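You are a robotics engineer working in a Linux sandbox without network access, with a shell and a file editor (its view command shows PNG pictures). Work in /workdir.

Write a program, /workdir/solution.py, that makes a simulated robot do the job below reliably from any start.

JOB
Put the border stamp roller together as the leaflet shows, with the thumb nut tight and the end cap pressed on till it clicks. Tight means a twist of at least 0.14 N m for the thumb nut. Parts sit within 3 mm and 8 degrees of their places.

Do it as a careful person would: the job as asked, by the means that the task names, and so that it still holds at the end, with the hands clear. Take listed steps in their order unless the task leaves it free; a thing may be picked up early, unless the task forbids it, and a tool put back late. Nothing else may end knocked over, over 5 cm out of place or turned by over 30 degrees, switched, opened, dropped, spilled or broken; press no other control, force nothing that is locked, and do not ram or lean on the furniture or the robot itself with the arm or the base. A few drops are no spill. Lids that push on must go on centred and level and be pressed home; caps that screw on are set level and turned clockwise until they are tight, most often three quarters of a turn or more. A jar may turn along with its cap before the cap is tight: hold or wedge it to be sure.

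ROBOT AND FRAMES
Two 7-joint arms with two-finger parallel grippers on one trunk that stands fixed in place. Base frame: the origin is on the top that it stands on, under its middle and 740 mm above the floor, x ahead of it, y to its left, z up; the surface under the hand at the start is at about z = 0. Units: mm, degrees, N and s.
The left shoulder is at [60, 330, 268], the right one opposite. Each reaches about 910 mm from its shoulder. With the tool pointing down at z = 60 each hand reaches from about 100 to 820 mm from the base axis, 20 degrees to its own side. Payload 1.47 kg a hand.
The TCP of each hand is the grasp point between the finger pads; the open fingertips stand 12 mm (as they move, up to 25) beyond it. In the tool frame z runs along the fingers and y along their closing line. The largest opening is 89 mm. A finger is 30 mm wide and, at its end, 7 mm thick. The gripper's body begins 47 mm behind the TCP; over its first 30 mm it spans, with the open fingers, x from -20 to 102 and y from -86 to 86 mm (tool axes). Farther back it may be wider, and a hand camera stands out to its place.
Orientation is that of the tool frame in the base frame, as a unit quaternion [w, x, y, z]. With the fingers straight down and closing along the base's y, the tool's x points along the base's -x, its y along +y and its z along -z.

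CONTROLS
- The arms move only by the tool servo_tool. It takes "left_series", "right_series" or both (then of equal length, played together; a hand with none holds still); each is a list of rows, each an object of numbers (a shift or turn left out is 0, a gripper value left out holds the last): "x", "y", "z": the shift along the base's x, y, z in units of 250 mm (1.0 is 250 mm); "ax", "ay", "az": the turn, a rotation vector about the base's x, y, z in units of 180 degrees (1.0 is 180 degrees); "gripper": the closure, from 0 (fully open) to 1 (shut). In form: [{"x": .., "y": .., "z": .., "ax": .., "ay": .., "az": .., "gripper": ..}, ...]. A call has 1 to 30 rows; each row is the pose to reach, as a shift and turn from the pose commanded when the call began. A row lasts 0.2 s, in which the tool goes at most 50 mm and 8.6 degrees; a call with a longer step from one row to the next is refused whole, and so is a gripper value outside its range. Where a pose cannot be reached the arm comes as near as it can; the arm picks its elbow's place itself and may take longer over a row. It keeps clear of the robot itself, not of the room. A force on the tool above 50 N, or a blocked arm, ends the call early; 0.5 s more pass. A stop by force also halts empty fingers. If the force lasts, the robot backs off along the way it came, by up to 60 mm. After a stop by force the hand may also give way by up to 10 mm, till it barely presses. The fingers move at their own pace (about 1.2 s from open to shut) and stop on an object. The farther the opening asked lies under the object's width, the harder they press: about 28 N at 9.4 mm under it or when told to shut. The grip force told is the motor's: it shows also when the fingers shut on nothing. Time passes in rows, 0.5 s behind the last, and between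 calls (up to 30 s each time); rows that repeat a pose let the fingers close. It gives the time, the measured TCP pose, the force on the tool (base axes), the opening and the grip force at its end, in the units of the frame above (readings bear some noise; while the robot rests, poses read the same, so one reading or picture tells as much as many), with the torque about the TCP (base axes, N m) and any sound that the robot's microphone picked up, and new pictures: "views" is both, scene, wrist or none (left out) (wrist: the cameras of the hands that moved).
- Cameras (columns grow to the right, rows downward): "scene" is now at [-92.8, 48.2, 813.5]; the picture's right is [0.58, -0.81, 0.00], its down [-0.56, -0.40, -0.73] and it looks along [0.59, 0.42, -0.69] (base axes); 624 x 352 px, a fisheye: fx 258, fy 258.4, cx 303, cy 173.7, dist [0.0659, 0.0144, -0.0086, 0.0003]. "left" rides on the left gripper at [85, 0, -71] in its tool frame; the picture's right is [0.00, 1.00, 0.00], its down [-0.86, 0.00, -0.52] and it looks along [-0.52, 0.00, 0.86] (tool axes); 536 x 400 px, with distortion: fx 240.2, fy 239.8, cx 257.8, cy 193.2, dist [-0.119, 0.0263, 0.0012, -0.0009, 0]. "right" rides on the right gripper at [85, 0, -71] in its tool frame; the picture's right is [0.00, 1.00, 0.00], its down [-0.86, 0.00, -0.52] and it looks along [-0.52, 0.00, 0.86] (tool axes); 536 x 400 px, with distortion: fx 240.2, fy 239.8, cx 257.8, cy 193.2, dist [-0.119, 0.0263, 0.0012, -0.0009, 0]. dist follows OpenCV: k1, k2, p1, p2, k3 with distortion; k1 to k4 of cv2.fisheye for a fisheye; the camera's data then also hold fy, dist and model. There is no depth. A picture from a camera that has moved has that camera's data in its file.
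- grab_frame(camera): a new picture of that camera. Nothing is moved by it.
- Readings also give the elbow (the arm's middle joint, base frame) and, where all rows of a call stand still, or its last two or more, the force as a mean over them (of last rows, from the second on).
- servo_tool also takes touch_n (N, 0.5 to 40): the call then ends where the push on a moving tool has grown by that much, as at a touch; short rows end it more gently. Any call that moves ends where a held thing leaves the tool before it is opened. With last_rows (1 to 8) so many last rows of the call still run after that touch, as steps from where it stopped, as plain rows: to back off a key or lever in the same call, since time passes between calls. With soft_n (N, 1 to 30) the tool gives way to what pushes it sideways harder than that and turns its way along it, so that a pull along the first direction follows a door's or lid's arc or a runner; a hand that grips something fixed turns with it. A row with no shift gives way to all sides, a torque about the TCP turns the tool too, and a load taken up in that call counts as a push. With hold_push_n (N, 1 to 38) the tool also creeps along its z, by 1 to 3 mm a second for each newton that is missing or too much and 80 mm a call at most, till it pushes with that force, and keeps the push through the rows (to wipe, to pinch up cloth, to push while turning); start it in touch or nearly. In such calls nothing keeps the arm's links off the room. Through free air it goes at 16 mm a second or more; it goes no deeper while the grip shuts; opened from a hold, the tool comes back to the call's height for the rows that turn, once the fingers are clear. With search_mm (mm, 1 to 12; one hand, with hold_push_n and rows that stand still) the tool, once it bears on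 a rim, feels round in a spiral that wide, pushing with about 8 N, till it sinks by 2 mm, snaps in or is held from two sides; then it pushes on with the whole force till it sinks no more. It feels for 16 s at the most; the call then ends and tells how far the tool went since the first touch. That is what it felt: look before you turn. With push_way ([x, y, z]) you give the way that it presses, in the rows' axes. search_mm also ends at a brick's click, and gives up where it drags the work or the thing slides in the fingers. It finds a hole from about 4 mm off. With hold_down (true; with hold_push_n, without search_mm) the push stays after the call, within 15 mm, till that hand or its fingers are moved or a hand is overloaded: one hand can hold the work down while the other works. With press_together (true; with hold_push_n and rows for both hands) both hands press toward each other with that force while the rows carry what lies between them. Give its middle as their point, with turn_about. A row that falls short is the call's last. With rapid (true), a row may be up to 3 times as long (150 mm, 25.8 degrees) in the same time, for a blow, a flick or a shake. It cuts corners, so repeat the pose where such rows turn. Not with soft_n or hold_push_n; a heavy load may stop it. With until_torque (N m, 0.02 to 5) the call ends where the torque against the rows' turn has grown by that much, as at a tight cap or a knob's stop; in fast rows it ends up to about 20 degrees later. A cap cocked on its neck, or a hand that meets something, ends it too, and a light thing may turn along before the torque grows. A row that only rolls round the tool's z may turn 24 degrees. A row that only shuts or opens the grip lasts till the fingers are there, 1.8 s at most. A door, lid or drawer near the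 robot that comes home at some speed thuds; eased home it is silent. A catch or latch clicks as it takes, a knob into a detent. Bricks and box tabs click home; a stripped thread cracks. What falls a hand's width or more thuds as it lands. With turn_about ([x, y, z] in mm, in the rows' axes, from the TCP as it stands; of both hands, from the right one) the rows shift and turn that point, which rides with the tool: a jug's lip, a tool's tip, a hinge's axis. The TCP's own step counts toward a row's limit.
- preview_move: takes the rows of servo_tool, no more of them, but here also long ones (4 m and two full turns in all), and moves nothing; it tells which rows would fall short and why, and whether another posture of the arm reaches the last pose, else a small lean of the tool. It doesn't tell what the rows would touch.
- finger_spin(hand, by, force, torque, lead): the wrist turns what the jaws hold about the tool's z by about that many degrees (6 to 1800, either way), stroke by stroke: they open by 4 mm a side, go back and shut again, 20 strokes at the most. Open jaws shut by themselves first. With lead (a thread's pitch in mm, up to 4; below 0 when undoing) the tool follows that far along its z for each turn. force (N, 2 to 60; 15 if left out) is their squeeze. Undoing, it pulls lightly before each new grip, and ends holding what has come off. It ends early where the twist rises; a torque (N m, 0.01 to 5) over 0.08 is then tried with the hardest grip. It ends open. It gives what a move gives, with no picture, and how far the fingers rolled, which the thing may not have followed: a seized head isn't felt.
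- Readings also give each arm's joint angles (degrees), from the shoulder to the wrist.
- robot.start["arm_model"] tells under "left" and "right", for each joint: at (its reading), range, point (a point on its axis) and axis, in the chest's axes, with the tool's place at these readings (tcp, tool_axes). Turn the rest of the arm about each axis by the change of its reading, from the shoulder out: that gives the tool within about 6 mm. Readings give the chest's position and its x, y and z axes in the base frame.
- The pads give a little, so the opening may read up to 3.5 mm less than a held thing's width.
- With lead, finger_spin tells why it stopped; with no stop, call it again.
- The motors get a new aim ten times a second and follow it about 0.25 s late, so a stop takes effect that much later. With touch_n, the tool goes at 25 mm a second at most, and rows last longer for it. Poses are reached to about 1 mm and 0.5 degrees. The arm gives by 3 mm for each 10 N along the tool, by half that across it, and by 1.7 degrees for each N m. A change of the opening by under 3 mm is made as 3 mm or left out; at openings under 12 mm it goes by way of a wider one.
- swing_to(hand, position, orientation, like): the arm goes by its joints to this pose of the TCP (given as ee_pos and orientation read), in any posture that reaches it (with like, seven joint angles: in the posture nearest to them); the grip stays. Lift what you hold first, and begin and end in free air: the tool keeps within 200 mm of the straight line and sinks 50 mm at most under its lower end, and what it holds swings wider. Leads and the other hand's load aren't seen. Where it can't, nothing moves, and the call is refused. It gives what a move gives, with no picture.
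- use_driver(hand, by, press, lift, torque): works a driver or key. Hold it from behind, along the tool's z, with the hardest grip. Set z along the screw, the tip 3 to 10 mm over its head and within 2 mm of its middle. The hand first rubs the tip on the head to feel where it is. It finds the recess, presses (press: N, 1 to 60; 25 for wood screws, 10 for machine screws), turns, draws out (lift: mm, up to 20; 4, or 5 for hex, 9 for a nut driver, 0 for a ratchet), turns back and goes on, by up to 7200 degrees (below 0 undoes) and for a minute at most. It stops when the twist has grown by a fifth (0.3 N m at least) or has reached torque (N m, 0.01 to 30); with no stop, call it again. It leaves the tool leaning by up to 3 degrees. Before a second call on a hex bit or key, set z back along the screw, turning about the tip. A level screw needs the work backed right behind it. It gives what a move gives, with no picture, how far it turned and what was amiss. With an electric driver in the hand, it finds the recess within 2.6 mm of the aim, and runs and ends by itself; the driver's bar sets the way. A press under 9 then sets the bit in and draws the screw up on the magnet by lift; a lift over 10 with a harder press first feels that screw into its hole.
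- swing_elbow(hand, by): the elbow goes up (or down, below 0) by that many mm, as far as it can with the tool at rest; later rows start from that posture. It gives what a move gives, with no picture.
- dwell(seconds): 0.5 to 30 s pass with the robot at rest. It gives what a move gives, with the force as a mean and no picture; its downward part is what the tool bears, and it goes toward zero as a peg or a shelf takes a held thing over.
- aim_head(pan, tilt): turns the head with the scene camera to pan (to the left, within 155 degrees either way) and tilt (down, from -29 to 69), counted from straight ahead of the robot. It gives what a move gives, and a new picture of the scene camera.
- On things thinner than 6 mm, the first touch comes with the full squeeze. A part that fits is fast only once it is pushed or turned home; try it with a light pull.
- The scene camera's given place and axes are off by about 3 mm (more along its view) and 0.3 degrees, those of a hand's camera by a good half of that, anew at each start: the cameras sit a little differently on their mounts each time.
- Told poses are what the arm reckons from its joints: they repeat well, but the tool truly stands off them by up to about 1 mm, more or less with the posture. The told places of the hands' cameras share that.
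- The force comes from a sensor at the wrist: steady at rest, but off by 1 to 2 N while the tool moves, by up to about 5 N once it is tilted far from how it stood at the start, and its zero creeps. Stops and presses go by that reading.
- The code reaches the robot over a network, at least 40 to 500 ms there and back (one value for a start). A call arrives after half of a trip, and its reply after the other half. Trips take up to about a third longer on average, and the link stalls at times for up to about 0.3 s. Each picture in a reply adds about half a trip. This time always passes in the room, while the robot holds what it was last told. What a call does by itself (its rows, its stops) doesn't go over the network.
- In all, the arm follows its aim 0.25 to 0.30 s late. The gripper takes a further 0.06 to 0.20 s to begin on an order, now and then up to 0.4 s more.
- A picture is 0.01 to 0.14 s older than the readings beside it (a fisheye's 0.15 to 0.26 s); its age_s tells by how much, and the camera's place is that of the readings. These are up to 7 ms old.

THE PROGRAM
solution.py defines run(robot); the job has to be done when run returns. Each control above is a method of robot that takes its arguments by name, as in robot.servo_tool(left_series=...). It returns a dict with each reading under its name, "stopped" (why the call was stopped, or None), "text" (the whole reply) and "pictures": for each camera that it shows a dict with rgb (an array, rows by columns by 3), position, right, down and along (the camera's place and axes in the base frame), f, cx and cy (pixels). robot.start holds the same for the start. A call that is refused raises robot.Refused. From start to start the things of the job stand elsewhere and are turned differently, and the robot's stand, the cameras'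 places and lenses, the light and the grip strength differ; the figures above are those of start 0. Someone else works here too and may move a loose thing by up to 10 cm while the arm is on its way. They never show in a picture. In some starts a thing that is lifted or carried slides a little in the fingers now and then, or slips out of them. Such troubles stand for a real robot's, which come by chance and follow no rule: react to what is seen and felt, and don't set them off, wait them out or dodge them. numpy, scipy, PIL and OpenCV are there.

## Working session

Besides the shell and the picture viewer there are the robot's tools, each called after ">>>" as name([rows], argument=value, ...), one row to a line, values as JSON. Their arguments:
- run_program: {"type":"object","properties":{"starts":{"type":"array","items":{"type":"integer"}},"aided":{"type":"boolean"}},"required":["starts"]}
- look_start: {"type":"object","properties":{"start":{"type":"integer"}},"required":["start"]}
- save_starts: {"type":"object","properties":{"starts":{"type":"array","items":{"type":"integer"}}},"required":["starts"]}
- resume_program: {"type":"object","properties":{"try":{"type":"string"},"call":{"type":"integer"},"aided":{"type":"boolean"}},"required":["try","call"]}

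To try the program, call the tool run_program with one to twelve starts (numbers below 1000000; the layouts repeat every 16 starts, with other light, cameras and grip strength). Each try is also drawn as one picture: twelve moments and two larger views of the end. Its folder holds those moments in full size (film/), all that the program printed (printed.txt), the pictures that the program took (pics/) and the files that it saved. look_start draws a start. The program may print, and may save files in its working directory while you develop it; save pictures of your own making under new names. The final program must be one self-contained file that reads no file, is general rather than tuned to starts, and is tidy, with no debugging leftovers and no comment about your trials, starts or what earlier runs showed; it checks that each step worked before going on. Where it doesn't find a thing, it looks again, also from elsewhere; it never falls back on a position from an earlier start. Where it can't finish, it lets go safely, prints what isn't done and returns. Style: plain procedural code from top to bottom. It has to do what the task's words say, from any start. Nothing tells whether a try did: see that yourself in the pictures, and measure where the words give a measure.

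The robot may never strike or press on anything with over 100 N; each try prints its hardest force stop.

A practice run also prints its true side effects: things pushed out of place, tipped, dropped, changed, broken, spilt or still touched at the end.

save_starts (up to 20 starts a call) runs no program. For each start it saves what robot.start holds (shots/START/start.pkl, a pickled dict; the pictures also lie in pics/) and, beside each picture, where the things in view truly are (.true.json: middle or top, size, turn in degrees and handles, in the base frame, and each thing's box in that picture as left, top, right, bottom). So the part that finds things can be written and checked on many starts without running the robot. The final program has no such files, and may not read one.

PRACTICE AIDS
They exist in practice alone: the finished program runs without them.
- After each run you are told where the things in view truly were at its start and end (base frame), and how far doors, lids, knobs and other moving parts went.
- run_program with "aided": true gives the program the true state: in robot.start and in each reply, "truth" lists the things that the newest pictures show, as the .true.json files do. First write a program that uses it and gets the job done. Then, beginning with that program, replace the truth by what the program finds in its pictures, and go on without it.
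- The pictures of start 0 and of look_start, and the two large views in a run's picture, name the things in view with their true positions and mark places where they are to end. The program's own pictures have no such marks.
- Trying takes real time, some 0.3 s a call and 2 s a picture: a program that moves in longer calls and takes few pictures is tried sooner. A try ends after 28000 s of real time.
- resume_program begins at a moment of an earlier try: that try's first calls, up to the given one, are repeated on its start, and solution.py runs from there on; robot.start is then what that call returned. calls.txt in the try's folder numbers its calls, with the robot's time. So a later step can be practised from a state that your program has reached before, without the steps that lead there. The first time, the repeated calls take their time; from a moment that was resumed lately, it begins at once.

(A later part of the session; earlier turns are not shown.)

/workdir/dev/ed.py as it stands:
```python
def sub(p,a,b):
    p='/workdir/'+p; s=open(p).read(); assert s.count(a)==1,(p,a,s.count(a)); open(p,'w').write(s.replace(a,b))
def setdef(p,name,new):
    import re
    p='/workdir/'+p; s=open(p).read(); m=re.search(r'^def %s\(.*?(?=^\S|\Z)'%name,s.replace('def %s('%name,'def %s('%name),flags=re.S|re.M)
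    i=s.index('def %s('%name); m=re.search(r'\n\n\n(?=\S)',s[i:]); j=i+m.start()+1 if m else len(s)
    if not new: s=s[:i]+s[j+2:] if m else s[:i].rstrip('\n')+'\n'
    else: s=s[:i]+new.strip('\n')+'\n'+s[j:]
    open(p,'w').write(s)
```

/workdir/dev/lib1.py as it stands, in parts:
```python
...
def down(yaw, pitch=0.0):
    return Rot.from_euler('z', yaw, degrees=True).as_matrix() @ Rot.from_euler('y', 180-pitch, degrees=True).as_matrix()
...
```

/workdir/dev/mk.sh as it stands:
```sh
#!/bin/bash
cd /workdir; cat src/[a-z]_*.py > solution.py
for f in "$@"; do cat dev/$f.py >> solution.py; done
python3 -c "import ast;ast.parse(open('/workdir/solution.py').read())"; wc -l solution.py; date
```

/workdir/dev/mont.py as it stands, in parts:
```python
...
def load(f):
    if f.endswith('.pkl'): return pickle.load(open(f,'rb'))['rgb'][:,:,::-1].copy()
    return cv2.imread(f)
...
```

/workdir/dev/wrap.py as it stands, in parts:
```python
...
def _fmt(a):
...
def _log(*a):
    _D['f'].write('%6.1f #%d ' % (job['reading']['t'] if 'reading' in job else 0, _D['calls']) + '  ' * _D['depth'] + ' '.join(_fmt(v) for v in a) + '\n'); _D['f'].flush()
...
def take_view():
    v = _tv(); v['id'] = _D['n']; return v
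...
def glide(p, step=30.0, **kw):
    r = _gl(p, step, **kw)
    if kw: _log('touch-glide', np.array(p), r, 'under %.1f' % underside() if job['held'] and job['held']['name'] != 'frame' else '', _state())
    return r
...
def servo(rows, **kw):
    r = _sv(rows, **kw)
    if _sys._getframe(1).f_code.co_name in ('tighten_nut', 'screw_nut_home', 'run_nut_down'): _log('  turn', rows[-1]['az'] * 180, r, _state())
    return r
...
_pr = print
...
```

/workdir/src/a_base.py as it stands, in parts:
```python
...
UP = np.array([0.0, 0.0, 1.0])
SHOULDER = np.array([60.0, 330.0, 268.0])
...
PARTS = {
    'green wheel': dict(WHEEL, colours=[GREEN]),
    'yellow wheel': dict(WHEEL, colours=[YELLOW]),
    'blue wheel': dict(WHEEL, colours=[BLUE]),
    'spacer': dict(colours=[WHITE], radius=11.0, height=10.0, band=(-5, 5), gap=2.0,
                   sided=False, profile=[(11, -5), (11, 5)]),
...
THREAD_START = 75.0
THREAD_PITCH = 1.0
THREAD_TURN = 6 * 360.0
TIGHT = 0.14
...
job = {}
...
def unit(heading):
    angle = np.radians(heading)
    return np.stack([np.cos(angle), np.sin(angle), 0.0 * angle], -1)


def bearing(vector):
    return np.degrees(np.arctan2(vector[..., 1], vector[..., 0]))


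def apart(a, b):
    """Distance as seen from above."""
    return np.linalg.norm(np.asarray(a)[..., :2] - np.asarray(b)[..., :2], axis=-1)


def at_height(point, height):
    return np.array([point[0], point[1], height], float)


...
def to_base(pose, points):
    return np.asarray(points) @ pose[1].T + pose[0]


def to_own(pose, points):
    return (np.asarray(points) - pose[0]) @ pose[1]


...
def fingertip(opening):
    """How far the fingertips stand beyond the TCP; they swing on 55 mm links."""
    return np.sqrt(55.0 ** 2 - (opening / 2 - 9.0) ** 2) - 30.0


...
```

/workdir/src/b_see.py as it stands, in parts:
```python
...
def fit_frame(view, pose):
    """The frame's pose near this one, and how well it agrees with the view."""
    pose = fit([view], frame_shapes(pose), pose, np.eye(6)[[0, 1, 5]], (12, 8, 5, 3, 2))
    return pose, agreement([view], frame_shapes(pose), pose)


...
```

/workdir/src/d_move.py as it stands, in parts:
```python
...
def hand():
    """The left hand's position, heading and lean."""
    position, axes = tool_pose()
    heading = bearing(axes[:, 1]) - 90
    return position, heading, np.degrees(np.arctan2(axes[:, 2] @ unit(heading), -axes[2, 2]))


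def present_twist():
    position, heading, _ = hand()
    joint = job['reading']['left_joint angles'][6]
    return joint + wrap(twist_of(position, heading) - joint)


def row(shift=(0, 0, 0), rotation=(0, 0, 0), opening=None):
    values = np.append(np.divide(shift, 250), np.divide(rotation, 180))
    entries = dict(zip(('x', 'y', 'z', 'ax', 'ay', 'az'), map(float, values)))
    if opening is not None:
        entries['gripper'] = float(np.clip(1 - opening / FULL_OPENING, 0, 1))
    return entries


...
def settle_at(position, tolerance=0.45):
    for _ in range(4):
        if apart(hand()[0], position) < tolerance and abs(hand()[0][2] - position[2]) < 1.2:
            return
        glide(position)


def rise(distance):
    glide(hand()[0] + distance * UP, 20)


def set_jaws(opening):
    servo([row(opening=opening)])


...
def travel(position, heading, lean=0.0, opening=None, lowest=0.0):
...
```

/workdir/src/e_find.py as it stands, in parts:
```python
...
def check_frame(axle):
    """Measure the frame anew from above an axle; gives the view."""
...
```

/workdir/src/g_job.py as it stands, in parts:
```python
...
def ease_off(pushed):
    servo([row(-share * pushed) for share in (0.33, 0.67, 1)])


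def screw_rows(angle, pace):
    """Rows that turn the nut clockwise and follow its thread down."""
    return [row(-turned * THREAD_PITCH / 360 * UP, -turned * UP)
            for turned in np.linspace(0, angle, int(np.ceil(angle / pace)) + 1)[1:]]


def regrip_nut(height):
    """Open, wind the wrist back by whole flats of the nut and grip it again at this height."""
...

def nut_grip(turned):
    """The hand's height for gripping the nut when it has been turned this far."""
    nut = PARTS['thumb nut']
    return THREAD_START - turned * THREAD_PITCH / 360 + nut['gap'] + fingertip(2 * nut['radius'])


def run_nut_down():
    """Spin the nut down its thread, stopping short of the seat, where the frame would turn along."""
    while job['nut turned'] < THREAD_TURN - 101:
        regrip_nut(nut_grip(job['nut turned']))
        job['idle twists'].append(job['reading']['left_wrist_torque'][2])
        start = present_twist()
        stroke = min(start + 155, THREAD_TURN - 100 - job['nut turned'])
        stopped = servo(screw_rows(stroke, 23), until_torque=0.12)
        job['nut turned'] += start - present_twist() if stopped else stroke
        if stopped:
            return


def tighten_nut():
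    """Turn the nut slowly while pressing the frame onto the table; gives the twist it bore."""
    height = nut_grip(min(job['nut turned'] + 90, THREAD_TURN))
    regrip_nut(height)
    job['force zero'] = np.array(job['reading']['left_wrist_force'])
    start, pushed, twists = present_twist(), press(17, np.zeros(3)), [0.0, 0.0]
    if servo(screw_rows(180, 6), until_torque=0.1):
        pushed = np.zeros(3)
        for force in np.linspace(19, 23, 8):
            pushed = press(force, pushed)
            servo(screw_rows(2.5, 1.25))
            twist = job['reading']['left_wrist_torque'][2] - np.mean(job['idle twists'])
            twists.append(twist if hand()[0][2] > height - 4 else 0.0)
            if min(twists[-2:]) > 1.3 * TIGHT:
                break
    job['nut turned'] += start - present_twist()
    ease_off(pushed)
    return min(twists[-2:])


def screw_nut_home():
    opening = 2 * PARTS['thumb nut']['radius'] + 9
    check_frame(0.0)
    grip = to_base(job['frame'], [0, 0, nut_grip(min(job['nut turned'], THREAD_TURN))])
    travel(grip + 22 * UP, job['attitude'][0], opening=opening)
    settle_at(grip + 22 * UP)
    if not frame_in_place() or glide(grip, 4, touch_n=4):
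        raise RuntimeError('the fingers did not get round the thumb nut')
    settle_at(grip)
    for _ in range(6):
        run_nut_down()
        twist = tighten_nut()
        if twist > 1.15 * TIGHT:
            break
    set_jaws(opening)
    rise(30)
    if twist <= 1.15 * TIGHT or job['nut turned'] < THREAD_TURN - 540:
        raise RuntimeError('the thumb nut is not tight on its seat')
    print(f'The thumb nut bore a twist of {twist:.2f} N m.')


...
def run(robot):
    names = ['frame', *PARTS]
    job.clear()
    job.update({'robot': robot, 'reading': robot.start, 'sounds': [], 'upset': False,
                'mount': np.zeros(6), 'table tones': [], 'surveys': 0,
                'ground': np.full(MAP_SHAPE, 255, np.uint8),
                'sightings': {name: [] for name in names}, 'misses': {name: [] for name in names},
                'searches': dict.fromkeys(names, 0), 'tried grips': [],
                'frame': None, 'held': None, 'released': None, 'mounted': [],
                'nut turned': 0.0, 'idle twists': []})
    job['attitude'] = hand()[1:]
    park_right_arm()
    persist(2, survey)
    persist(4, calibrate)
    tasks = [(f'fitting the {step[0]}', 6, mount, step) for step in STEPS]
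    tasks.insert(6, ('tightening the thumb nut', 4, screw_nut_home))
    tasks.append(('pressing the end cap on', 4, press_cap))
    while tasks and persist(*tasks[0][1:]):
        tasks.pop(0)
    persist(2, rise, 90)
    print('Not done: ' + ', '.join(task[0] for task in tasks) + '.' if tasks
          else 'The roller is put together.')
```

```bash
cd /workdir && for s in 79 74; do echo == $s; sed -n '/=== screw/,/MOUNT (ink/p' runs/019_start$s/log.txt | grep -v "fit_frame\|servo_tool" | sed 's/J\[.*//; s/press (\([0-9.]*\) [^)]*)/P\1/' | cut -c8-130 | sed -n '2,27p'; done; grep -A3 "MOUNT (ink" runs/019_start74/log.txt | head -1;  sed -n '/MOUNT (thumb/,/MOUNT (end/p' runs/019_start74/log.txt | grep fit_frame | cut -c1-200 | sed 's/(V.*-> //'
```

```text
== 79
#233 touch-glide [317.7 125.4 104.8] False  ([316.8 125.1 104.6] -163.56 0.21) F[0.2 -0.2 -0.1] Tz-0.01 w37.2 
#237   turn -299.86 False ([317.6 125.1 104.3] -13.44 0.13) F[0.2 -0.5 0.0] Tz-0.01 w27.6 
#239   turn -300.18 False ([318.0 125.0 102.9] -13.78 0.11) F[0.2 -0.9 -0.2] Tz0.01 w27.6 
#241   turn -299.71 False ([317.6 125.5 102.3] -13.44 -0.11) F[0.3 0.4 0.0] Tz0.02 w27.2 
#243   turn -300.23 False ([318.0 124.6 101.4] -13.55 -0.23) F[-0.3 -0.1 0.0] Tz0.01 w27.6 
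#245   turn -300.02 False ([317.6 125.2 100.4] -13.78 0.00) F[-0.4 0.2 0.1] Tz-0.01 w27.6 
#247   turn -300.02 False ([317.4 125.0 99.9] -13.67 -0.01) F[0.2 0.7 0.1] Tz0.01 w27.6 
#249   turn -259.98 False ([317.8 125.1 99.1] 26.13 -0.11) F[0.2 0.0 0.0] Tz0.03 w27.6 
#253   P17  -> [-3.6 3.5 -9.6] ([317.9 125.7 97.8] -63.59 0.60) F[2.1 -0.1 16.6] Tz-0.01 w27.2 
#254     turn -180.00 True ([318.3 125.4 97.4] -151.87 -0.42) F[-1.3 0.5 1.7] Tz-0.03 w27.2 
#256   P19.00  -> [-5.1 3.6 -9.8] ([318.0 125.7 97.2] -151.88 -0.89) F[1.7 -0.1 20.0] Tz-0.03 w27.2 
#257     turn -2.50 False ([318.1 126.1 96.5] -154.11 -0.86) F[3.4 -0.7 16.2] Tz0.11 w27.2 
#258   P19.57  -> [-4.9 3.9 -11.5] ([318.1 126.2 96.2] -154.36 -0.98) F[0.9 -1.6 19.1] Tz0.04 w27.2 
#259     turn -2.50 False ([318.1 126.1 95.7] -156.69 -0.87) F[0.8 -1.5 19.6] Tz0.15 w27.2 
#259   P20.14  -> [-4.9 3.9 -11.5] ([318.1 126.1 95.7] -156.69 -0.87) F[0.8 -1.5 19.6] Tz0.15 w27.2 
#260     turn -2.50 False ([318.0 126.1 95.5] -158.92 -0.92) F[0.6 -2.1 20.0] Tz0.18 w27.2 
#260   P20.71  -> [-4.9 3.9 -11.5] ([318.0 126.1 95.5] -158.92 -0.92) F[0.6 -2.1 20.0] Tz0.18 w27.2 
#261     turn -2.50 False ([318.0 126.1 95.4] -161.48 -1.06) F[0.3 -2.6 19.6] Tz0.20 w27.2 
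#263   P21.29  -> [-5.5 3.3 -13.2] ([318.0 125.9 95.3] -161.59 -0.97) F[0.2 1.0 22.9] Tz0.09 w27.2 
#264     turn -2.50 False ([318.1 125.9 95.0] -163.80 -1.01) F[0.5 1.1 23.4] Tz0.19 w27.2 
#264   P21.86  -> [-5.5 3.3 -13.2] ([318.1 125.9 95.0] -163.80 -1.01) F[0.5 1.1 23.4] Tz0.19 w27.2 
#265     turn -2.50 False ([318.1 125.8 94.7] -166.46 -1.03) F[1.1 0.8 22.2] Tz0.24 w27.2 
#265   P22.43  -> [-5.5 3.3 -13.2] ([318.1 125.8 94.7] -166.46 -1.03) F[1.1 0.8 22.2] Tz0.24 w27.2 
#266     turn -2.50 False ([318.1 125.7 94.5] -168.76 -1.06) F[0.4 0.9 22.3] Tz0.21 w27.2 
#266   P23.00  -> [-5.5 3.3 -13.2] ([318.1 125.7 94.5] -168.76 -1.06) F[0.4 0.9 22.3] Tz0.21 w27.2 
#267     turn -2.50 False ([318.0 125.8 94.5] -171.18 -1.20) F[1.1 -0.5 19.8] Tz0.21 w27.2 
== 74
#367 touch-glide [314.4 81.5 104.8] False  ([314.2 81.7 104.6] 87.25 0.16) F[0.5 0.4 -0.1] Tz0.02 w37.2 
#369   turn -286.71 False ([315.1 81.5 103.6] -19.45 -0.15) F[-0.4 0.4 -0.3] Tz0.03 w27.6 
#371   turn -299.84 False ([314.3 81.1 104.0] -19.58 -0.15) F[-0.2 0.0 -0.4] Tz0.02 w27.6 
#373   turn -299.82 False ([314.2 81.6 101.6] -19.23 -0.02) F[0.1 0.8 -0.2] Tz0.02 w27.6 
#375   turn -300.20 False ([314.3 81.2 101.3] -19.45 -0.04) F[-0.3 -0.1 -0.6] Tz0.04 w27.6 
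#377   turn -300.19 False ([314.7 80.9 101.1] -19.58 -0.06) F[0.4 0.2 -0.5] Tz0.03 w27.6 
#379   turn -299.64 False ([314.9 81.5 99.7] -19.34 -0.02) F[0.1 0.6 0.1] Tz0.02 w27.6 
#381   turn -273.59 False ([314.7 81.0 98.7] 7.22 0.24) F[0.7 0.0 0.0] Tz0.02 w27.6 
#386   P17  -> [-4.2 2.9 -9.8] ([314.0 81.9 97.4] -82.86 0.61) F[2.9 -0.5 16.0] Tz0.02 w27.3 
#387     turn -180.00 False ([314.1 81.6 96.3] -262.78 -0.52) F[0.7 0.0 14.2] Tz0.05 w27.3 
#388 tighten_nut ()  -> 0.00 ([314.9 81.4 98.0] -262.78 0.27) F[0.1 0.6 -0.1] Tz0.02 w27.3 
#391   P17  -> [-3.1 3.1 -8.3] ([314.8 81.6 99.4] -82.70 0.36) F[0.9 -1.0 18.3] Tz0.02 w27.3 
#392     turn -180.00 True ([313.4 82.3 99.1] -97.86 0.21) F[-1.3 1.2 1.3] Tz-0.04 w27.3 
#394   P19.00  -> [-4.9 5.0 -10.2] ([313.7 82.4 98.7] -97.94 0.64) F[0.2 -2.2 19.0] Tz0.04 w27.3 
#395     turn -2.50 False ([313.3 82.4 97.8] -99.90 0.52) F[2.5 -3.0 16.1] Tz0.11 w27.3 
#396   P19.57  -> [-4.9 4.8 -11.8] ([313.4 82.4 97.6] -99.97 0.30) F[-1.0 -0.3 20.9] Tz0.09 w27.3 
#397     turn -2.50 False ([313.3 82.5 97.1] -102.34 0.36) F[-1.4 -0.8 20.5] Tz0.17 w27.3 
#397   P20.14  -> [-4.9 4.8 -11.8] ([313.3 82.5 97.1] -102.34 0.36) F[-1.4 -0.8 20.5] Tz0.17 w27.3 
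#398     turn -2.50 False ([313.3 82.6 96.7] -104.95 0.40) F[-2.3 -0.7 20.9] Tz0.21 w27.3 
#398   P20.71  -> [-4.9 4.8 -11.8] ([313.3 82.6 96.7] -104.95 0.40) F[-2.3 -0.7 20.9] Tz0.21 w27.3 
#399     turn -2.50 False ([313.2 82.8 96.7] -107.49 0.49) F[-0.9 -1.6 18.4] Tz0.22 w27.3 
#400 tighten_nut ()  -> 0.18 ([314.5 81.4 98.8] -107.82 0.30) F[0.6 0.2 0.0] Tz0.01 w27.3 
#403 PRINT The thumb nut bore a twist of 0.18 N m. ([314.1 81.6 129.7] 87.57 0.01) F[0.3 0.6 -0.2] Tz0.02 w37.2 
#403 === MOUNT (ink roller 41.50 40.00 6.00)
 488.1 #403 === MOUNT (ink roller 41.50 40.00 6.00)
 358.5 #345 fit_frame (([314.0 81.9 0.0] R<x87.3 t0@0>) 0.90)  T[318, 170, 40] y-93 t0ax[313.3 81.1] 
 364.1 #352 fit_frame (([314.2 81.7 0.0] R<x87.2 t0@0>) 0.99)  T[318, 170, 40] y-93 t0ax[313.3 81.1] 
 371.5 #359   fit_frame (([314.3 81.5 0.0] R<x87.4 t0@0>) 0.95)  T[318, 170, 40] y-93 t0ax[313.3 81.1] 
 372.9 #362 fit_frame (([314.4 81.5 0.0] R<x87.4 t0@0>) 0.94)  T[318, 170, 40] y-93 t0ax[313.3 81.1] 
 376.2 #366 fit_frame (([314.6 81.6 0.0] R<x87.4 t0@0>) 0.95)  T[318, 170, 40] y-93 t0ax[313.3 81.1] 
 510.9 #423 fit_frame (([315.5 83.5 0.0] R<x94.7 t0@0>) 0.47)  T[391, 35, 40] y148 t0ax[315.5 82.2] 
 512.3 #426 fit_frame (([315.3 83.4 0.0] R<x-32.9 t0@0>) 0.74)  T[391, 35, 40] y148 t0ax[315.5 82.2] 
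 515.1 #429 fit_frame (([315.2 83.6 0.0] R<x-32.8 t0@0>) 0.73)  T[391, 35, 40] y148 t0ax[315.5 82.2] 
 520.8 #436 fit_frame (([314.8 83.5 0.0] R<x-32.7 t0@0>) 0.78)  T[391, 35, 40] y148 t0ax[315.5 82.2] 
 538.2 #445   fit_frame (([316.1 84.8 0.0] R<x-33.6 t0@0>) 0.68)  T[391, 35, 40] y147 t0ax[316.4 83.5] 
```

```bash
cd /workdir && cat > dev/exp_nut.py <<'EOF'

def _load(robot, path):
    job.clear(); job.update(_pk.load(open(path, 'rb'))); job['robot'] = robot; job['reading'] = robot.start
def _w(tag):
    r = job['reading']; F = np.array(r['left_wrist_force']) - job['force zero']; T = 1000 * (np.array(r['left_wrist_torque']) - job['tz'])
    M = T + np.cross([0, 0, hand()[0][2]], F); cop = np.array([-M[1], M[0], 0]) / max(F[2], 1); A = job['frame'][1]
    _pr('%s z%.1f N%.1f side%s cop%s T%.2f pos%s' % (tag, hand()[0][2], F[2], _fmt((-F @ A)[:2]), _fmt((cop @ A)[:2]), T[2] / 1000, _fmt(to_own(job['frame'], hand()[0])[:2])))
def _press(force, side, pushed):
    for _ in range(4):
        felt = np.array(job['reading']['left_wrist_force']) - job['force zero']
        lack = at_height(felt, 0) + side * job['frame'][1][:, 0] * min(1, (felt[2] + 8) / force)
        if abs(felt[2] - force) < 2 and np.linalg.norm(lack) < 1.3: break
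        position = hand()[0]; outward = unit(bearing(position - SHOULDER))
        sink = np.clip(force - felt[2], -12, 12) * (0.22 + apart(position, SHOULDER) / 1500)
        shift = -sink * (UP + 0.7 * outward) + 0.35 * lack
        servo([row(share * shift) for share in (0.33, 0.67, 1, 1)]); pushed = pushed + shift
    return pushed
def _again():
    set_jaws(37); rise(25); check_frame(0.0); _pr('frame', _fmt(job['frame']))
    grip = to_base(job['frame'], [0, 0, 100.5]); travel(grip + 22 * UP, job['attitude'][0], opening=37); settle_at(grip + 22 * UP); glide(grip, 6); settle_at(grip); set_jaws(16)
    job['force zero'] = np.array(job['reading']['left_wrist_force']); job['tz'] = np.array(job['reading']['left_wrist_torque'])
def _alt(robot):
    _load(robot, '/workdir/runs/019_start74/job359.pkl')
    servo(screw_rows(70, 20)); job['attitude'] = hand()[1:]
    for side, n, sign in ((4, 12, 1), (0, 4, 1), (2, 4, 1), (6, 4, 1), (5, 10, -1)):
        _again(); pushed = np.zeros(3)
        for k in range(n):
            pushed = _press(17, side, pushed)
            servo([row(rotation=-sign * a * UP) for a in (2, 4, 4, 4)]); _w('s%d k%d' % (side, k))
            if job['reading']['left_wrist_torque'][2] > 0.3: break
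        ease_off(pushed)
    _again()
EOF
ls runs/019_start74/job3*; dev/mk.sh wrap exp_nut; for r in runs/01[89]_*; do grep -m1 -B1 "stopped in row.*torque" $r/log.txt | head -1 | sed 's/.*-> \[[^]]*\] (\[[^]]*\] \([-0-9.]*\).*/\1/' | tr '\n' ' '; grep -m1 "turn -180" $r/log.txt | sed 's/.*(\[[^]]*\] \([-0-9.]*\).*/\1/'; done | awk '{printf "%.0f ", ($1-$2+720)%360}'
```

```text
runs/019_start74/job326.pkl
runs/019_start74/job35.pkl
runs/019_start74/job359.pkl
1590 solution.py
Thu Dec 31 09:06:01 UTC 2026
90 85 140 85 104 83 88 99 99 174 180 87 86 105 88 
```

>>> resume_program(try="019_start74", call=381, aided=true)

```text
start 74: the program ran to its end; ended at 666 s after 173 calls; force stops 0; side effects: roller nut is still touched; picture: runs/020_start74/film.png
truly, at the start (base frame, mm): roller frame middle [319.0, 169.0, 40.0], turned -94.0 degrees; green stamp wheel middle [440.0, 224.0, 7.0], turned -146.0 degrees; spacer middle [208.0, -85.0, 5.0], turned 82.0 degrees; yellow stamp wheel middle [285.0, 383.0, 7.0], turned 64.0 degrees; spacer middle [437.0, -77.0, 15.0], turned 75.0 degrees; blue stamp wheel middle [224.0, 53.0, 7.0], turned 7.0 degrees; ink roller middle [404.0, -136.0, 31.0], turned 31.0 degrees; thumb nut middle [396.0, 128.0, 9.0], turned 159.0 degrees; end cap middle [481.0, 25.0, 9.0], turned -86.0 degrees; leaflet middle [631.0, 130.0, 133.0], turned -90.0 degrees; project board middle [337.0, -350.0, 6.0], turned -90.0 degrees; peg board middle [359.0, -37.0, 18.0], turned -90.0 degrees; leaflet middle [631.0, -470.0, 133.0], turned -90.0 degrees
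truly, at the end (base frame, mm): roller frame middle [378.0, 38.0, 40.0], turned 146.0 degrees; green stamp wheel middle [304.0, 88.0, 13.0], turned 95.0 degrees; yellow stamp wheel middle [304.0, 88.0, 37.0], turned -76.0 degrees; blue stamp wheel middle [304.0, 88.0, 61.0], turned -112.0 degrees; ink roller middle [404.0, -136.0, 31.0], turned 31.0 degrees; thumb nut middle [304.0, 88.0, 78.0], turned 110.0 degrees; peg board middle [359.0, -41.0, 18.0], turned -92.0 degrees; leaflet middle [631.0, 130.0, 133.0], turned -90.0 degrees; project board middle [337.0, -350.0, 6.0], turned -90.0 degrees
0@0>)
s4 k0 z97.4 N14.9 side[0.8 1.4] cop[-1.2 7.2] T0.02 pos[-0.0 -0.8]
s4 k1 z97.4 N18.3 side[3.7 -0.6] cop[11.7 -6.0] T0.03 pos[0.2 -0.9]
s4 k2 z97.3 N18.5 side[3.4 -0.5] cop[9.7 -1.4] T0.02 pos[0.3 -0.9]
s4 k3 z97.2 N18.4 side[3.6 -1.0] cop[12.3 -8.8] T0.02 pos[0.3 -1.2]
s4 k4 z97.2 N18.5 side[3.6 -0.9] cop[9.5 -2.1] T0.04 pos[0.3 -1.2]
s4 k5 z97.1 N18.3 side[3.6 -0.9] cop[10.2 -5.7] T0.03 pos[0.7 -1.0]
s4 k6 z97.0 N17.5 side[2.0 0.1] cop[5.1 -3.9] T0.03 pos[0.6 -1.1]
s4 k7 z97.0 N13.9 side[2.7 1.7] cop[13.9 5.3] T0.03 pos[0.9 -1.0]
s4 k8 z97.0 N18.4 side[3.3 -0.7] cop[6.2 -7.7] T0.03 pos[1.1 -1.1]
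s4 k9 z96.9 N18.8 side[3.7 -1.5] cop[11.0 -13.7] T0.03 pos[1.0 -1.3]
s4 k10 z96.9 N16.8 side[4.3 1.3] cop[22.3 2.0] T0.03 pos[1.2 -1.2]
s4 k11 z97.1 N16.3 side[2.4 -0.4] cop[4.1 -6.5] T0.04 pos[1.1 -1.4]
frame ([314.7 82.9 0.0] R<x-35.3 t0@0>)
s0 k0 z100.0 N14.7 side[-1.5 -1.9] cop[-9.7 -11.0] T0.03 pos[-0.5 0.0]
s0 k1 z97.9 N15.1 side[-0.5 0.2] cop[-4.9 -1.1] T0.02 pos[-0.4 0.4]
s0 k2 z97.3 N14.8 side[-1.6 -0.5] cop[-9.8 -2.1] T0.02 pos[-0.7 0.3]
s0 k3 z93.8 N14.8 side[-0.8 -0.8] cop[2.7 -3.0] T0.02 pos[-0.8 0.3]
frame ([311.1 85.1 0.0] R<x-35.5 t0@0>)
s2 k0 z99.1 N17.1 side[2.6 1.2] cop[10.6 9.0] T0.03 pos[0.0 -0.2]
s2 k1 z99.0 N16.6 side[1.7 -0.4] cop[8.5 2.5] T0.03 pos[0.1 -0.3]
s2 k2 z98.9 N14.0 side[-0.2 -0.0] cop[-7.6 9.5] T0.02 pos[-0.1 -0.3]
s2 k3 z98.7 N17.1 side[2.8 1.6] cop[12.2 11.6] T0.03 pos[0.1 -0.3]
frame ([310.1 84.0 0.0] R<x-34.5 t0@0>)
s6 k0 z97.8 N13.7 side[1.9 0.2] cop[9.0 1.9] T0.01 pos[0.4 0.3]
s6 k1 z93.0 N15.6 side[4.0 1.8] cop[19.4 9.1] T0.02 pos[1.6 0.0]
s6 k2 z92.5 N17.9 side[6.4 1.0] cop[28.2 5.9] T0.02 pos[1.8 0.0]
s6 k3 z92.5 N17.7 side[6.0 1.3] cop[20.1 12.3] T0.02 pos[1.9 0.0]
frame ([305.5 89.0 0.0] R<x-35.1 t0@0>)
s5 k0 z99.7 N16.2 side[3.5 -0.7] cop[21.2 -7.7] T-0.03 pos[-0.2 -0.4]
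s5 k1 z99.0 N16.4 side[4.4 0.8] cop[27.6 1.7] T-0.03 pos[0.2 -0.1]
s5 k2 z99.0 N16.0 side[4.3 1.9] cop[22.5 9.8] T-0.04 pos[0.3 0.1]
s5 k3 z98.9 N18.3 side[4.2 -0.7] cop[17.4 -2.2] T-0.03 pos[0.4 -0.2]
s5 k4 z98.7 N18.4 side[4.6 -0.8] cop[22.4 0.8] T-0.02 pos[0.5 -0.1]
s5 k5 z98.7 N15.1 side[1.9 1.3] cop[15.7 17.6] T-0.03 pos[0.5 0.0]
s5 k6 z98.5 N18.3 side[4.6 -0.8] cop[21.8 -3.0] T-0.03 pos[0.7 -0.2]
s5 k7 z98.5 N18.5 side[4.5 -0.8] cop[22.2 -1.9] T-0.02 pos[0.9 -0.1]
s5 k8 z98.3 N18.0 side[4.6 -0.3] cop[22.4 0.5] T-0.03 pos[1.0 -0.0]
s5 k9 z98.3 N18.6 side[5.0 -0.7] cop[27.1 -3.6] T-0.03 pos[1.1 -0.1]
frame ([304.3 89.0 0.0] R<x-34.7 t0@0>)
```

```bash
cd /workdir && python3 - <<'EOF'
exec(open('dev/ed.py').read())
E='dev/exp_nut.py'
sub(E,"    set_jaws(37); rise(25); check_frame(0.0)","    h0 = hand()[1]; set_jaws(37); job['attitude'] = (h0, 0); rise(25); check_frame(0.0)")
sub(E,"travel(grip + 22 * UP, job['attitude'][0], opening=37)","travel(grip + 22 * UP, h0 + 30 * round((job['attitude'][0] - h0) / 30), opening=37)")
sub(E,"    servo(screw_rows(70, 20)); job['attitude'] = hand()[1:]\n","")
sub(E,"((4, 12, 1), (0, 4, 1), (2, 4, 1), (6, 4, 1), (5, 10, -1))","((4, 4, 1), (4, 7, -1), (4, 10, 1), (0, 3, 1), (2, 3, 1), (6, 3, 1), (4, 8, -1))")
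sub(E,"for a in (2, 4, 4, 4)]","for a in (1.5, 3)]")
sub(E,"> 0.3: break","> 0.45: break")
sub(E,"_pr('%s z%.1f N%.1f side%s cop%s T%.2f pos%s' % (tag, hand()[0][2], F[2], _fmt((-F @ A)[:2]), _fmt((cop @ A)[:2]), T[2] / 1000, _fmt(to_own(job['frame'], hand()[0])[:2])))","_log('%s z%.1f N%.0f cop %d %d T%.2f' % (tag, hand()[0][2], F[2], *(cop @ A)[:2], T[2] / 1000))")
sub(E,"_pr('frame'","_log('FRAME'")
EOF
dev/mk.sh wrap exp_nut
```

```text
1589 solution.py
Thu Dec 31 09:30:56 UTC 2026
```

>>> resume_program(try="019_start74", call=392)

```text
start 74: the program ran to its end; ended at 767 s after 242 calls; force stops 0; side effects: roller nut is still touched; picture: runs/021_start74/film.png
truly, at the start (base frame, mm): roller frame middle [319.0, 169.0, 40.0], turned -94.0 degrees; green stamp wheel middle [440.0, 224.0, 7.0], turned -146.0 degrees; spacer middle [208.0, -85.0, 5.0], turned 82.0 degrees; yellow stamp wheel middle [285.0, 383.0, 7.0], turned 64.0 degrees; spacer middle [437.0, -77.0, 15.0], turned 75.0 degrees; blue stamp wheel middle [224.0, 53.0, 7.0], turned 7.0 degrees; ink roller middle [404.0, -136.0, 31.0], turned 31.0 degrees; thumb nut middle [396.0, 128.0, 9.0], turned 159.0 degrees; end cap middle [481.0, 25.0, 9.0], turned -86.0 degrees; leaflet middle [631.0, 130.0, 133.0], turned -90.0 degrees; project board middle [337.0, -350.0, 6.0], turned -90.0 degrees; peg board middle [359.0, -37.0, 18.0], turned -90.0 degrees; leaflet middle [631.0, -470.0, 133.0], turned -90.0 degrees
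truly, at the end (base frame, mm): roller frame middle [367.0, 43.0, 40.0], turned 141.0 degrees; green stamp wheel middle [298.0, 98.0, 13.0], turned 90.0 degrees; yellow stamp wheel middle [297.0, 98.0, 37.0], turned -81.0 degrees; blue stamp wheel middle [298.0, 99.0, 61.0], turned -106.0 degrees; ink roller middle [404.0, -136.0, 31.0], turned 31.0 degrees; thumb nut middle [298.0, 99.0, 77.0], turned 13.0 degrees; peg board middle [356.0, -49.0, 18.0], turned -93.0 degrees; leaflet middle [631.0, 130.0, 133.0], turned -90.0 degrees; project board middle [337.0, -350.0, 6.0], turned -90.0 degrees
```

```bash
cd /workdir && grep -h " cop \|FRAME\|heard" runs/021_*/log.txt | cut -c12-90
```

```text
FRAME ([314.3 83.9 0.0] R<x-30.8 t0@0>)
s4 k0 z98.8 N14 cop -11 -2 T0.16
s4 k1 z98.3 N18 cop 14 0 T0.19
s4 k2 z98.0 N19 cop 14 -6 T0.21
s4 k3 z97.8 N16 cop 6 -10 T0.21
FRAME ([312.8 85.1 0.0] R<x-32.0 t0@0>)
s4 k0 z98.5 N12 cop 0 5 T-0.15
s4 k1 z97.6 N15 cop 21 5 T-0.20
s4 k2 z97.5 N15 cop 28 8 T-0.17
s4 k3 z97.3 N19 cop 12 -2 T-0.16
s4 k4 z97.2 N16 cop 11 3 T-0.13
s4 k5 z97.1 N17 cop 15 -3 T-0.11
s4 k6 z97.1 N15 cop 10 0 T-0.08
FRAME ([310.5 86.2 0.0] R<x-31.3 t0@0>)
s4 k0 z98.9 N17 cop 16 9 T0.10
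s4 k1 z98.7 N14 cop 11 17 T0.10
s4 k2 z98.4 N17 cop 19 0 T0.13
s4 k3 z97.9 N18 cop 15 9 T0.17
s4 k4 z97.8 N15 cop 12 15 T0.19
s4 k5 z97.6 N17 cop 8 -2 T0.19
s4 k6 z97.4 N17 cop 23 9 T0.23
s4 k7 z97.2 N17 cop 9 14 T0.24
 s4 k8 z97.4 N15 cop 6 3 T0.23
 s4 k9 z97.2 N16 cop -2 15 T0.24
 FRAME ([308.9 88.4 0.0] R<x-36.5 t0@0>)
 s0 k0 z99.7 N16 cop 3 7 T0.20
 s0 k1 z99.0 N15 cop 3 2 T0.17
 s0 k2 z99.0 N14 cop -6 10 T0.21
 FRAME ([308.5 88.7 0.0] R<x-40.5 t0@0>)
 s2 k0 z97.7 N13 cop -9 4 T0.19
 s2 k1 z94.0 N12 cop 10 -2 T0.21
 s2 k2 z92.4 N14 cop -3 -4 T0.19
 FRAME ([305.2 91.8 0.0] R<x-44.9 t0@0>)
 s6 k0 z94.9 N11 cop -4 10 T0.19
 s6 k1 z92.3 N16 cop 9 -2 T0.26
 s6 k2 z92.5 N17 cop -3 -1 T0.22
 FRAME ([301.5 96.2 0.0] R<x-48.1 t0@0>)
 s4 k0 z96.4 N12 cop 10 6 T-0.12
 s4 k1 z92.4 N13 cop 3 -7 T-0.02
 s4 k2 z92.3 N19 cop 9 2 T-0.14
 s4 k3 z92.2 N18 cop 3 -10 T-0.15
 s4 k4 z92.3 N17 cop 12 -3 T-0.22
 s4 k5 z92.3 N16 cop 7 -6 T-0.23
 s4 k6 z92.3 N13 cop -14 -7 T-0.16
 s4 k7 z92.2 N17 cop 11 0 T-0.27
 FRAME ([297.5 99.2 0.0] R<x-39.0 t0@0>)
```

```bash
cd /workdir && grep -n "tighten_nut\|=== screw" runs/019_start77/log.txt | cut -c1-60 | head -4; python3 - <<'EOF'
exec(open('dev/ed.py').read())
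import re
n=re.search(r'#(\d+) === screw',open('/workdir/runs/019_start77/log.txt').read())[1]
setdef('dev/exp_nut.py','_alt','''
def _alt(robot):
    _load(robot, '/workdir/runs/019_start77/job%s.pkl')
    _again()
    for side in (0, 4, -2, 2, 6, 0, 4, 2, 6):
        regrip_nut(99.5); job['force zero'] = np.array(job['reading']['left_wrist_force']); pushed = np.zeros(3)
        for k in range(3):
            pushed = _press(19, side, pushed)
            servo([row(rotation=-a * UP) for a in (1.25, 2.5)]); _w('s%%d k%%d' %% (side, k))
        ease_off(pushed); set_jaws(37)
        job['frame'], q = fit_frame(take_view(), job['frame']); _log('FRAME', job['frame'], q)
''' % n)
EOF
dev/mk.sh wrap exp_nut
```

```text
88: 287.7 #274 === screw_nut_home
118: 388.6 #317 tighten_nut ()  -> 0.00 ([318.8 521.9 94.0] 
138: 423.0 #342 tighten_nut ()  -> 0.00 ([318.7 521.6 97.9] 
158: 455.5 #365 tighten_nut ()  -> 0.00 ([318.6 521.7 99.8] 
1589 solution.py
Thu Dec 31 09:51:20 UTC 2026
```

>>> resume_program(try="019_start77", call=317)

```text
start 77: the program ran to its end; ended at 589 s after 148 calls; force stops 0; side effects: roller nut is still touched; picture: runs/022_start77/film.png
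truly, at the start (base frame, mm): roller frame middle [249.0, 573.0, 40.0], turned -36.0 degrees; green stamp wheel middle [438.0, 405.0, 7.0], turned 120.0 degrees; spacer middle [463.0, 200.0, 5.0], turned -178.0 degrees; yellow stamp wheel middle [415.0, 648.0, 7.0], turned -177.0 degrees; spacer middle [308.0, 395.0, 5.0], turned -171.0 degrees; blue stamp wheel middle [441.0, 565.0, 7.0], turned -96.0 degrees; ink roller middle [211.0, 179.0, 31.0], turned -101.0 degrees; thumb nut middle [263.0, 251.0, 19.0], turned -21.0 degrees; end cap middle [365.0, 453.0, 9.0], turned 124.0 degrees; project board middle [337.0, -50.0, 6.0], turned -90.0 degrees; peg board middle [347.0, 250.0, 18.0], turned -90.0 degrees; leaflet middle [631.0, -170.0, 133.0], turned -90.0 degrees; leaflet middle [629.0, 452.0, 133.0], turned -91.0 degrees
truly, at the end (base frame, mm): roller frame middle [303.0, 601.0, 40.0], turned -60.0 degrees; green stamp wheel middle [347.0, 524.0, 13.0], turned 109.0 degrees; yellow stamp wheel middle [347.0, 524.0, 37.0], turned 156.0 degrees; blue stamp wheel middle [348.0, 524.0, 61.0], turned -133.0 degrees; ink roller middle [211.0, 179.0, 31.0], turned -101.0 degrees; thumb nut middle [347.0, 524.0, 77.0], turned 5.0 degrees; end cap middle [365.0, 453.0, 9.0], turned 124.0 degrees; peg board middle [347.0, 250.0, 18.0], turned -90.0 degrees; leaflet middle [629.0, 452.0, 133.0], turned -91.0 degrees
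DEV CRASH RuntimeError('the thumb nut is not between the fingers')
```

```bash
cd /workdir && grep -h " cop \|FRAME\|heard" runs/022_*/log.txt | cut -c12-90; sed -n '/=== screw/,/MOUNT (ink/p' runs/019_start77/log.txt | grep "turn -\|tighten_nut" | sed 's/.*turn \([-0-9]*\)[^(]*(\[[^ ]* [^ ]* \([0-9.]*\)\] \([-0-9]*\).* \([-0-9]*\)\.[0-9]\] Tz\([-0-9.]*\) w\([0-9.]*\).*/z\2,N\4,w\6/; s/.*tighten_nut.*\] \([-0-9.]*\) .*) F.*/h\1\n/' | tr '\n' ' ' | sed 's/  /\n/g' | cut -c1-330
```

```text
FRAME ([319.1 521.6 0.0] R<x128.2 t0@0>)
s0 k0 z98.9 N19 cop -4 2 T0.19
s0 k1 z98.8 N18 cop 5 7 T0.23
s0 k2 z98.7 N18 cop -5 1 T0.20
FRAME ([320.4 521.4 0.0] R<x126.0 t0@0>) 0.80
s4 k0 z97.5 N16 cop 3 9 T0.15
s4 k1 z93.1 N14 cop 11 7 T0.21
s4 k2 z92.7 N21 cop 4 3 T0.23
FRAME ([323.1 516.5 0.0] R<x121.4 t0@0>) 0.80
s-2 k0 z95.9 N14 cop -24 17 T0.09
s-2 k1 z92.9 N17 cop -16 21 T0.13
s-2 k2 z92.7 N20 cop -15 12 T0.19
FRAME ([325.1 518.8 0.0] R<x117.5 t0@0>) 0.71
s2 k0 z96.2 N14 cop -3 9 T0.08
s2 k1 z92.3 N17 cop -1 6 T0.17
s2 k2 z92.6 N20 cop -3 0 T0.20
FRAME ([327.3 520.4 0.0] R<x116.9 t0@0>) 0.83
s6 k0 z95.7 N12 cop 3 12 T-0.02
s6 k1 z92.6 N16 cop 17 7 T0.10
s6 k2 z92.6 N18 cop 11 5 T0.01
 FRAME ([330.4 519.7 0.0] R<x118.0 t0@0>) 0.68
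 s0 k0 z96.6 N16 cop -4 13 T0.10
 s0 k1 z95.8 N16 cop -6 1 T0.12
 s0 k2 z95.6 N18 cop -12 -5 T0.19
 FRAME ([331.3 516.1 0.0] R<x114.7 t0@0>) 0.72
 s4 k0 z98.2 N16 cop 2 3 T0.13
 s4 k1 z97.5 N18 cop -4 -3 T0.18
 s4 k2 z94.8 N16 cop -9 -1 T0.17
 FRAME ([334.1 515.1 0.0] R<x111.7 t0@0>) 0.79
 s2 k0 z91.9 N16 cop -13 -4 T-0.03
 s2 k1 z91.8 N19 cop -13 -4 T-0.01
 s2 k2 z91.8 N18 cop -15 -10 T0.00
 FRAME ([346.5 524.0 0.0] R<x120.0 t0@0>) 0.74
z103.1,N0,w27.5 z103.6,N-0,w27.9 z102.5,N0,w27.9 z101.4,N-0,w27.9 z100.5,N0,w27.9 z100.5,N0,w27.9 z98.9,N0,w27.9 z94.3,N1,w27.3 z94.0,N19,w27.3 z93.8,N19,w27.3 z93.6,N19,w27.3 z93.4,N19,w26.9 z93.1,N21,w26.9 z93.0,N21,w26.9 z92.9,N20,w27.3 z92.8,N23,w27.3 h-119.17
z99.7,N0,w27.3 z98.3,N15,w27.5 z96.4,N15,w27.5 z92.7,N19,w27.5 z92.9,N21,w27.5 z92.8,N21,w27.5 z92.8,N21,w27.5 z92.7,N23,w27.5 z92.9,N23,w27.5 h-19.81
z99.3,N1,w27.3 z97.9,N16,w27.5 z93.7,N17,w27.5 z92.8,N19,w27.5 z92.7,N22,w27.5 z92.7,N21,w27.5 z92.7,N20,w27.5 z92.7,N24,w27.9 z92.7,N23,w27.9 h-13.32
z93.0,N0,w27.9 z92.4,N23,w27.9 z92.8,N20,w27.9 z92.7,N24,w27.9 z92.6,N25,w27.5 z92.6,N24,w27.5 z92.7,N24,w27.3 z92.5,N26,w27.3 z92.5,N26,w27.3 h-63.48
z98.7,N0,w27.3 z97.4,N16,w27.5 z95.0,N18,w27.5 z93.3,N18,w27.5 z93.1,N21,w27.5 z93.0,N21,w27.5 z93.1,N21,w27.5 z93.0,N22,w27.5 z93.0,N22,w27.5 h-24.45
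z97.8,N0,w27.5 z94.9,N17,w27.5 z94.1,N18,w27.5 z93.7,N22,w27.5 z93.5,N21,w27.9 z93.4,N24,w27.5 z93.3,N24,w27.9 z93.3,N22,w27.9 z93.3,N24,w27.9 h-15.11
z97.2,N1,w27.3 z96.4,N17,w27.3 z96.1,N20,w27.3 z95.9,N18,w27.3 z95.8,N20,w27.3 z95.6,N20,w27.3 h-24.96
```

```bash
cd /workdir && cat > /tmp/e5.py <<'EOF'
exec(open('dev/ed.py').read())
G='src/g_job.py'
setdef(G,'press','''
def push_for(force):
    """The shift of the aim that bears down with this force. The arm gives outward under load."""
    position = hand()[0]
    sink = force * (0.22 + apart(position, SHOULDER) / 1500)
    return -sink * (UP + 0.7 * unit(bearing(position - SHOULDER)))


def press(force, pushed):
    """Bear straight down with this force; gives the shift of the aim so far."""
    for _ in range(5):
        felt = np.array(job['reading']['left_wrist_force']) - job['force zero']
        if abs(felt[2] - force) < 3 and np.hypot(*felt[:2]) < 4:
            break
        shift = push_for(np.clip(force - felt[2], -12, 12)) + 0.35 * at_height(felt, 0)
        if servo([row(share * shift) for share in (0.33, 0.67, 1, 1)]):
            raise RuntimeError('the press was stopped')
        pushed = pushed + shift
    return pushed
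''')
setdef(G,'screw_rows','''
def screw_rows(angle, pace, push=0.0):
    """Rows that turn the nut clockwise and follow its thread down."""
    return [row(push - turned * THREAD_PITCH / 360 * UP, -turned * UP)
            for turned in np.linspace(0, angle, int(np.ceil(angle / pace)) + 1)[1:]]
''')
setdef(G,'regrip_nut','''
def nut_grip():
    """The hand's height for gripping the nut where it now is on its thread."""
    nut = PARTS['thumb nut']
    return (THREAD_START - min(job['nut turned'], THREAD_TURN) * THREAD_PITCH / 360
            + nut['gap'] + fingertip(2 * nut['radius']))


def regrip_nut(height):
    """Open, wind the wrist back by whole flats of the nut and grip it again at this height."""
    width = 2 * PARTS['thumb nut']['radius']
    angle, lift = 30 * ((158 - present_twist()) // 30), (height - hand()[0][2]) * UP
    back = [row(lift, turned * UP) for turned in np.linspace(0, angle, int(abs(angle) / 23) + 2)]
    servo([row(opening=width + 9)] + back + [row(lift, angle * UP, width - 12)])
    if abs(job['reading']['left_opening'] - width) > 3:
        raise RuntimeError('the thumb nut is not between the fingers')
''')
s=open(G).read(); i=s.index('def nut_grip(turned)'); j=s.index('def run_nut_down'); open(G,'w').write(s[:i]+s[j:])
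setdef(G,'run_nut_down','''
def run_nut_down():
    """Spin the nut to just short of its seat; a light push keeps the frame from turning along."""
    while job['nut turned'] < THREAD_TURN - 61:
        regrip_nut(nut_grip())
        start, push = present_twist(), push_for(7)
        stroke = min(start + 155, THREAD_TURN - 60 - job['nut turned'])
        if servo([row(push), *screw_rows(stroke, 23, push), *screw_rows(stroke, stroke)], until_torque=0.14):
            job['nut turned'] += start - present_twist()
            return
        job['nut turned'] += stroke
''')
setdef(G,'tighten_nut','''
def tighten_nut():
    """Turn the nut in small steps; gives the twist it bore beyond the drag of idle turning.

    The fingertips bear on the top wheel, which spins freely, and so hold the frame to the table.
    """
    regrip_nut(nut_grip() - 4.5)
    job['force zero'] = np.array(job['reading']['left_wrist_force'])
    zero, pushed, twists = job['reading']['left_wrist_torque'][2], np.zeros(3), [0.0]
    while min(twists[-2:]) < 1.3 * TIGHT and np.sum(np.array(twists) > 0.07) < 10 and present_twist() > -145:
        pushed = press(33, pushed)
        angle = 10.0 if twists[-1] < 0.05 else 4.0 if twists[-1] < 1.3 * TIGHT else 2.0
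        rows = screw_rows(angle, 5)
        if servo(rows + 2 * rows[-1:]):
            raise RuntimeError('the turn of the thumb nut was stopped')
        job['nut turned'] += angle
        twist = job['reading']['left_wrist_torque'][2] - zero
        if len(job['drags']) < 3:
            job['drags'].append(np.clip(twist, 0.0, 0.12))
        twists.append(twist - np.median(job['drags']))
    ease_off(pushed)
    return np.mean(sorted(twists)[-2:])
''')
sub(G,"nut_grip(min(job['nut turned'], THREAD_TURN))])","nut_grip()])")
sub(G,"""    for _ in range(6):
        run_nut_down()
        twist = tighten_nut()
        if twist > 1.15 * TIGHT:
            break
""","""    run_nut_down()
    twist = tighten_nut()
""")
sub(G,"twist <= 1.15 * TIGHT or","twist < 1.15 * TIGHT or")
sub(G,"'idle twists': []","'drags': []")
sub(G,"4, screw_nut_home","6, screw_nut_home")
sub('src/a_base.py',"THREAD_TURN = 6 * 360.0","THREAD_TURN = 2150.0")
setdef('dev/exp_nut.py','_alt','''
def _alt(robot):
    _load(robot, '/workdir/runs/019_start77/job274.pkl')
    screw_nut_home()
    _again(); pushed = np.zeros(3)
    for k in range(12):
        pushed = press(16, pushed)
        servo([row(rotation=a * UP) for a in (1.5, 3)]); _w('undo k%d' % k)
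    ease_off(pushed); _again()
''')
EOF
python3 /tmp/e5.py; dev/mk.sh wrap exp_nut
```

```text
1588 solution.py
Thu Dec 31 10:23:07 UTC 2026
```

>>> resume_program(try="019_start77", call=274)

```text
start 77: the program ran to its end; ended at 379 s after 32 calls; force stops 0; side effects: roller zigzag is still touched; roller nut is still touched; picture: runs/023_start77/film.png
truly, at the start (base frame, mm): roller frame middle [249.0, 573.0, 40.0], turned -36.0 degrees; green stamp wheel middle [438.0, 405.0, 7.0], turned 120.0 degrees; spacer middle [463.0, 200.0, 5.0], turned -178.0 degrees; yellow stamp wheel middle [415.0, 648.0, 7.0], turned -177.0 degrees; spacer middle [308.0, 395.0, 5.0], turned -171.0 degrees; blue stamp wheel middle [441.0, 565.0, 7.0], turned -96.0 degrees; ink roller middle [211.0, 179.0, 31.0], turned -101.0 degrees; thumb nut middle [263.0, 251.0, 19.0], turned -21.0 degrees; end cap middle [365.0, 453.0, 9.0], turned 124.0 degrees; project board middle [337.0, -50.0, 6.0], turned -90.0 degrees; peg board middle [347.0, 250.0, 18.0], turned -90.0 degrees; leaflet middle [631.0, -170.0, 133.0], turned -90.0 degrees; leaflet middle [629.0, 452.0, 133.0], turned -91.0 degrees
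truly, at the end (base frame, mm): roller frame middle [259.0, 585.0, 40.0], turned -45.0 degrees; green stamp wheel middle [322.0, 522.0, 13.0], turned 126.0 degrees; yellow stamp wheel middle [322.0, 521.0, 37.0], turned 169.0 degrees; blue stamp wheel middle [322.0, 521.0, 61.0], turned -104.0 degrees; ink roller middle [211.0, 179.0, 31.0], turned -101.0 degrees; thumb nut middle [322.0, 521.0, 78.0], turned 99.0 degrees; end cap middle [365.0, 453.0, 9.0], turned 124.0 degrees; peg board middle [347.0, 250.0, 18.0], turned -90.0 degrees; leaflet middle [629.0, 452.0, 133.0], turned -91.0 degrees
DEV CRASH KeyError('drags')
```

```bash
cd /workdir && grep -v "fit_frame" runs/023_*/log.txt | sed 's/J\[.*//; s/press (\([0-9.]*\) [^)]*)/P\1/' | cut -c8-120 | awk '!(/P33/ && $1==last){print} {last=$1}'
```

```text
#0 === screw_nut_home
#1 PREVIEW 1 every row is in reach
#8 touch-glide [319.9 522.3 104.8] False  ([319.5 522.4 103.8] -214.80 -0.03) F[0.0 -0.2 0.1] Tz0.00 w36.8 
#14   turn -293.76 False ([320.5 521.6 102.9] 61.59 -0.33) F[-0.6 -0.8 0.4] Tz0.01 w27.5 
#16   turn -299.96 False ([320.4 521.8 103.5] 61.59 -0.43) F[0.0 -0.3 -0.3] Tz0.03 w27.5 
#18   turn -300.15 False ([319.3 520.9 102.9] 61.34 -0.37) F[0.0 -1.3 0.9] Tz0.03 w27.5 
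#20   turn -299.94 False ([320.5 521.4 101.1] 61.34 -0.27) F[-0.4 -1.0 1.1] Tz0.02 w27.5 
#22   turn -300.14 False ([319.8 521.3 100.9] 61.18 -0.53) F[-0.4 -1.2 0.9] Tz0.03 w27.5 
#24   turn -299.88 False ([319.9 521.0 99.5] 61.59 -0.31) F[-0.7 -1.1 0.8] Tz0.03 w27.5 
#26   turn -296.17 False ([320.6 522.0 99.1] 65.35 -0.22) F[0.0 -0.5 0.2] Tz0.01 w27.5 
#31   P33  -> [-9.7 -6.8 -20.8] ([319.6 521.0 92.8] 5.05 1.06) F[-0.4 0.9 35.4] Tz-0.02 w26.9 
#32     turn -10.00 False ([319.5 521.2 92.7] -4.92 1.12) F[0.6 2.9 34.2] Tz0.05 w26.9 
#32 tighten_nut () RAISED KeyError('drags') ([319.5 521.2 92.7] -4.92 1.12) F[0.6 2.9 34.2] Tz0.05 w26.9 
#32 Traceback (most recent call last):
"solution.py", line 1558, in run
: (_alt if '_alt' in globals() else _run)(_Robot(robot))
  ~~~~~~~~~~~~~~~~~~~~~~~~~~~~~~~~~~~~~~~^^^^^^^^^^^^^^^
"solution.py", line 1583, in _alt
ew_nut_home()
~~~~~~~~~~~^^
"solution.py", line 1543, in f
urn g()
"solution.py", line 1357, in screw_nut_home
st = tighten_nut()
"solution.py", line 1516, in f
: r = g(*a, **kw)
      ~^^^^^^^^^^
"solution.py", line 1340, in tighten_nut
len(job['drags']) < 3:
    ~~~^^^^^^^^^
r: 'drags'
```

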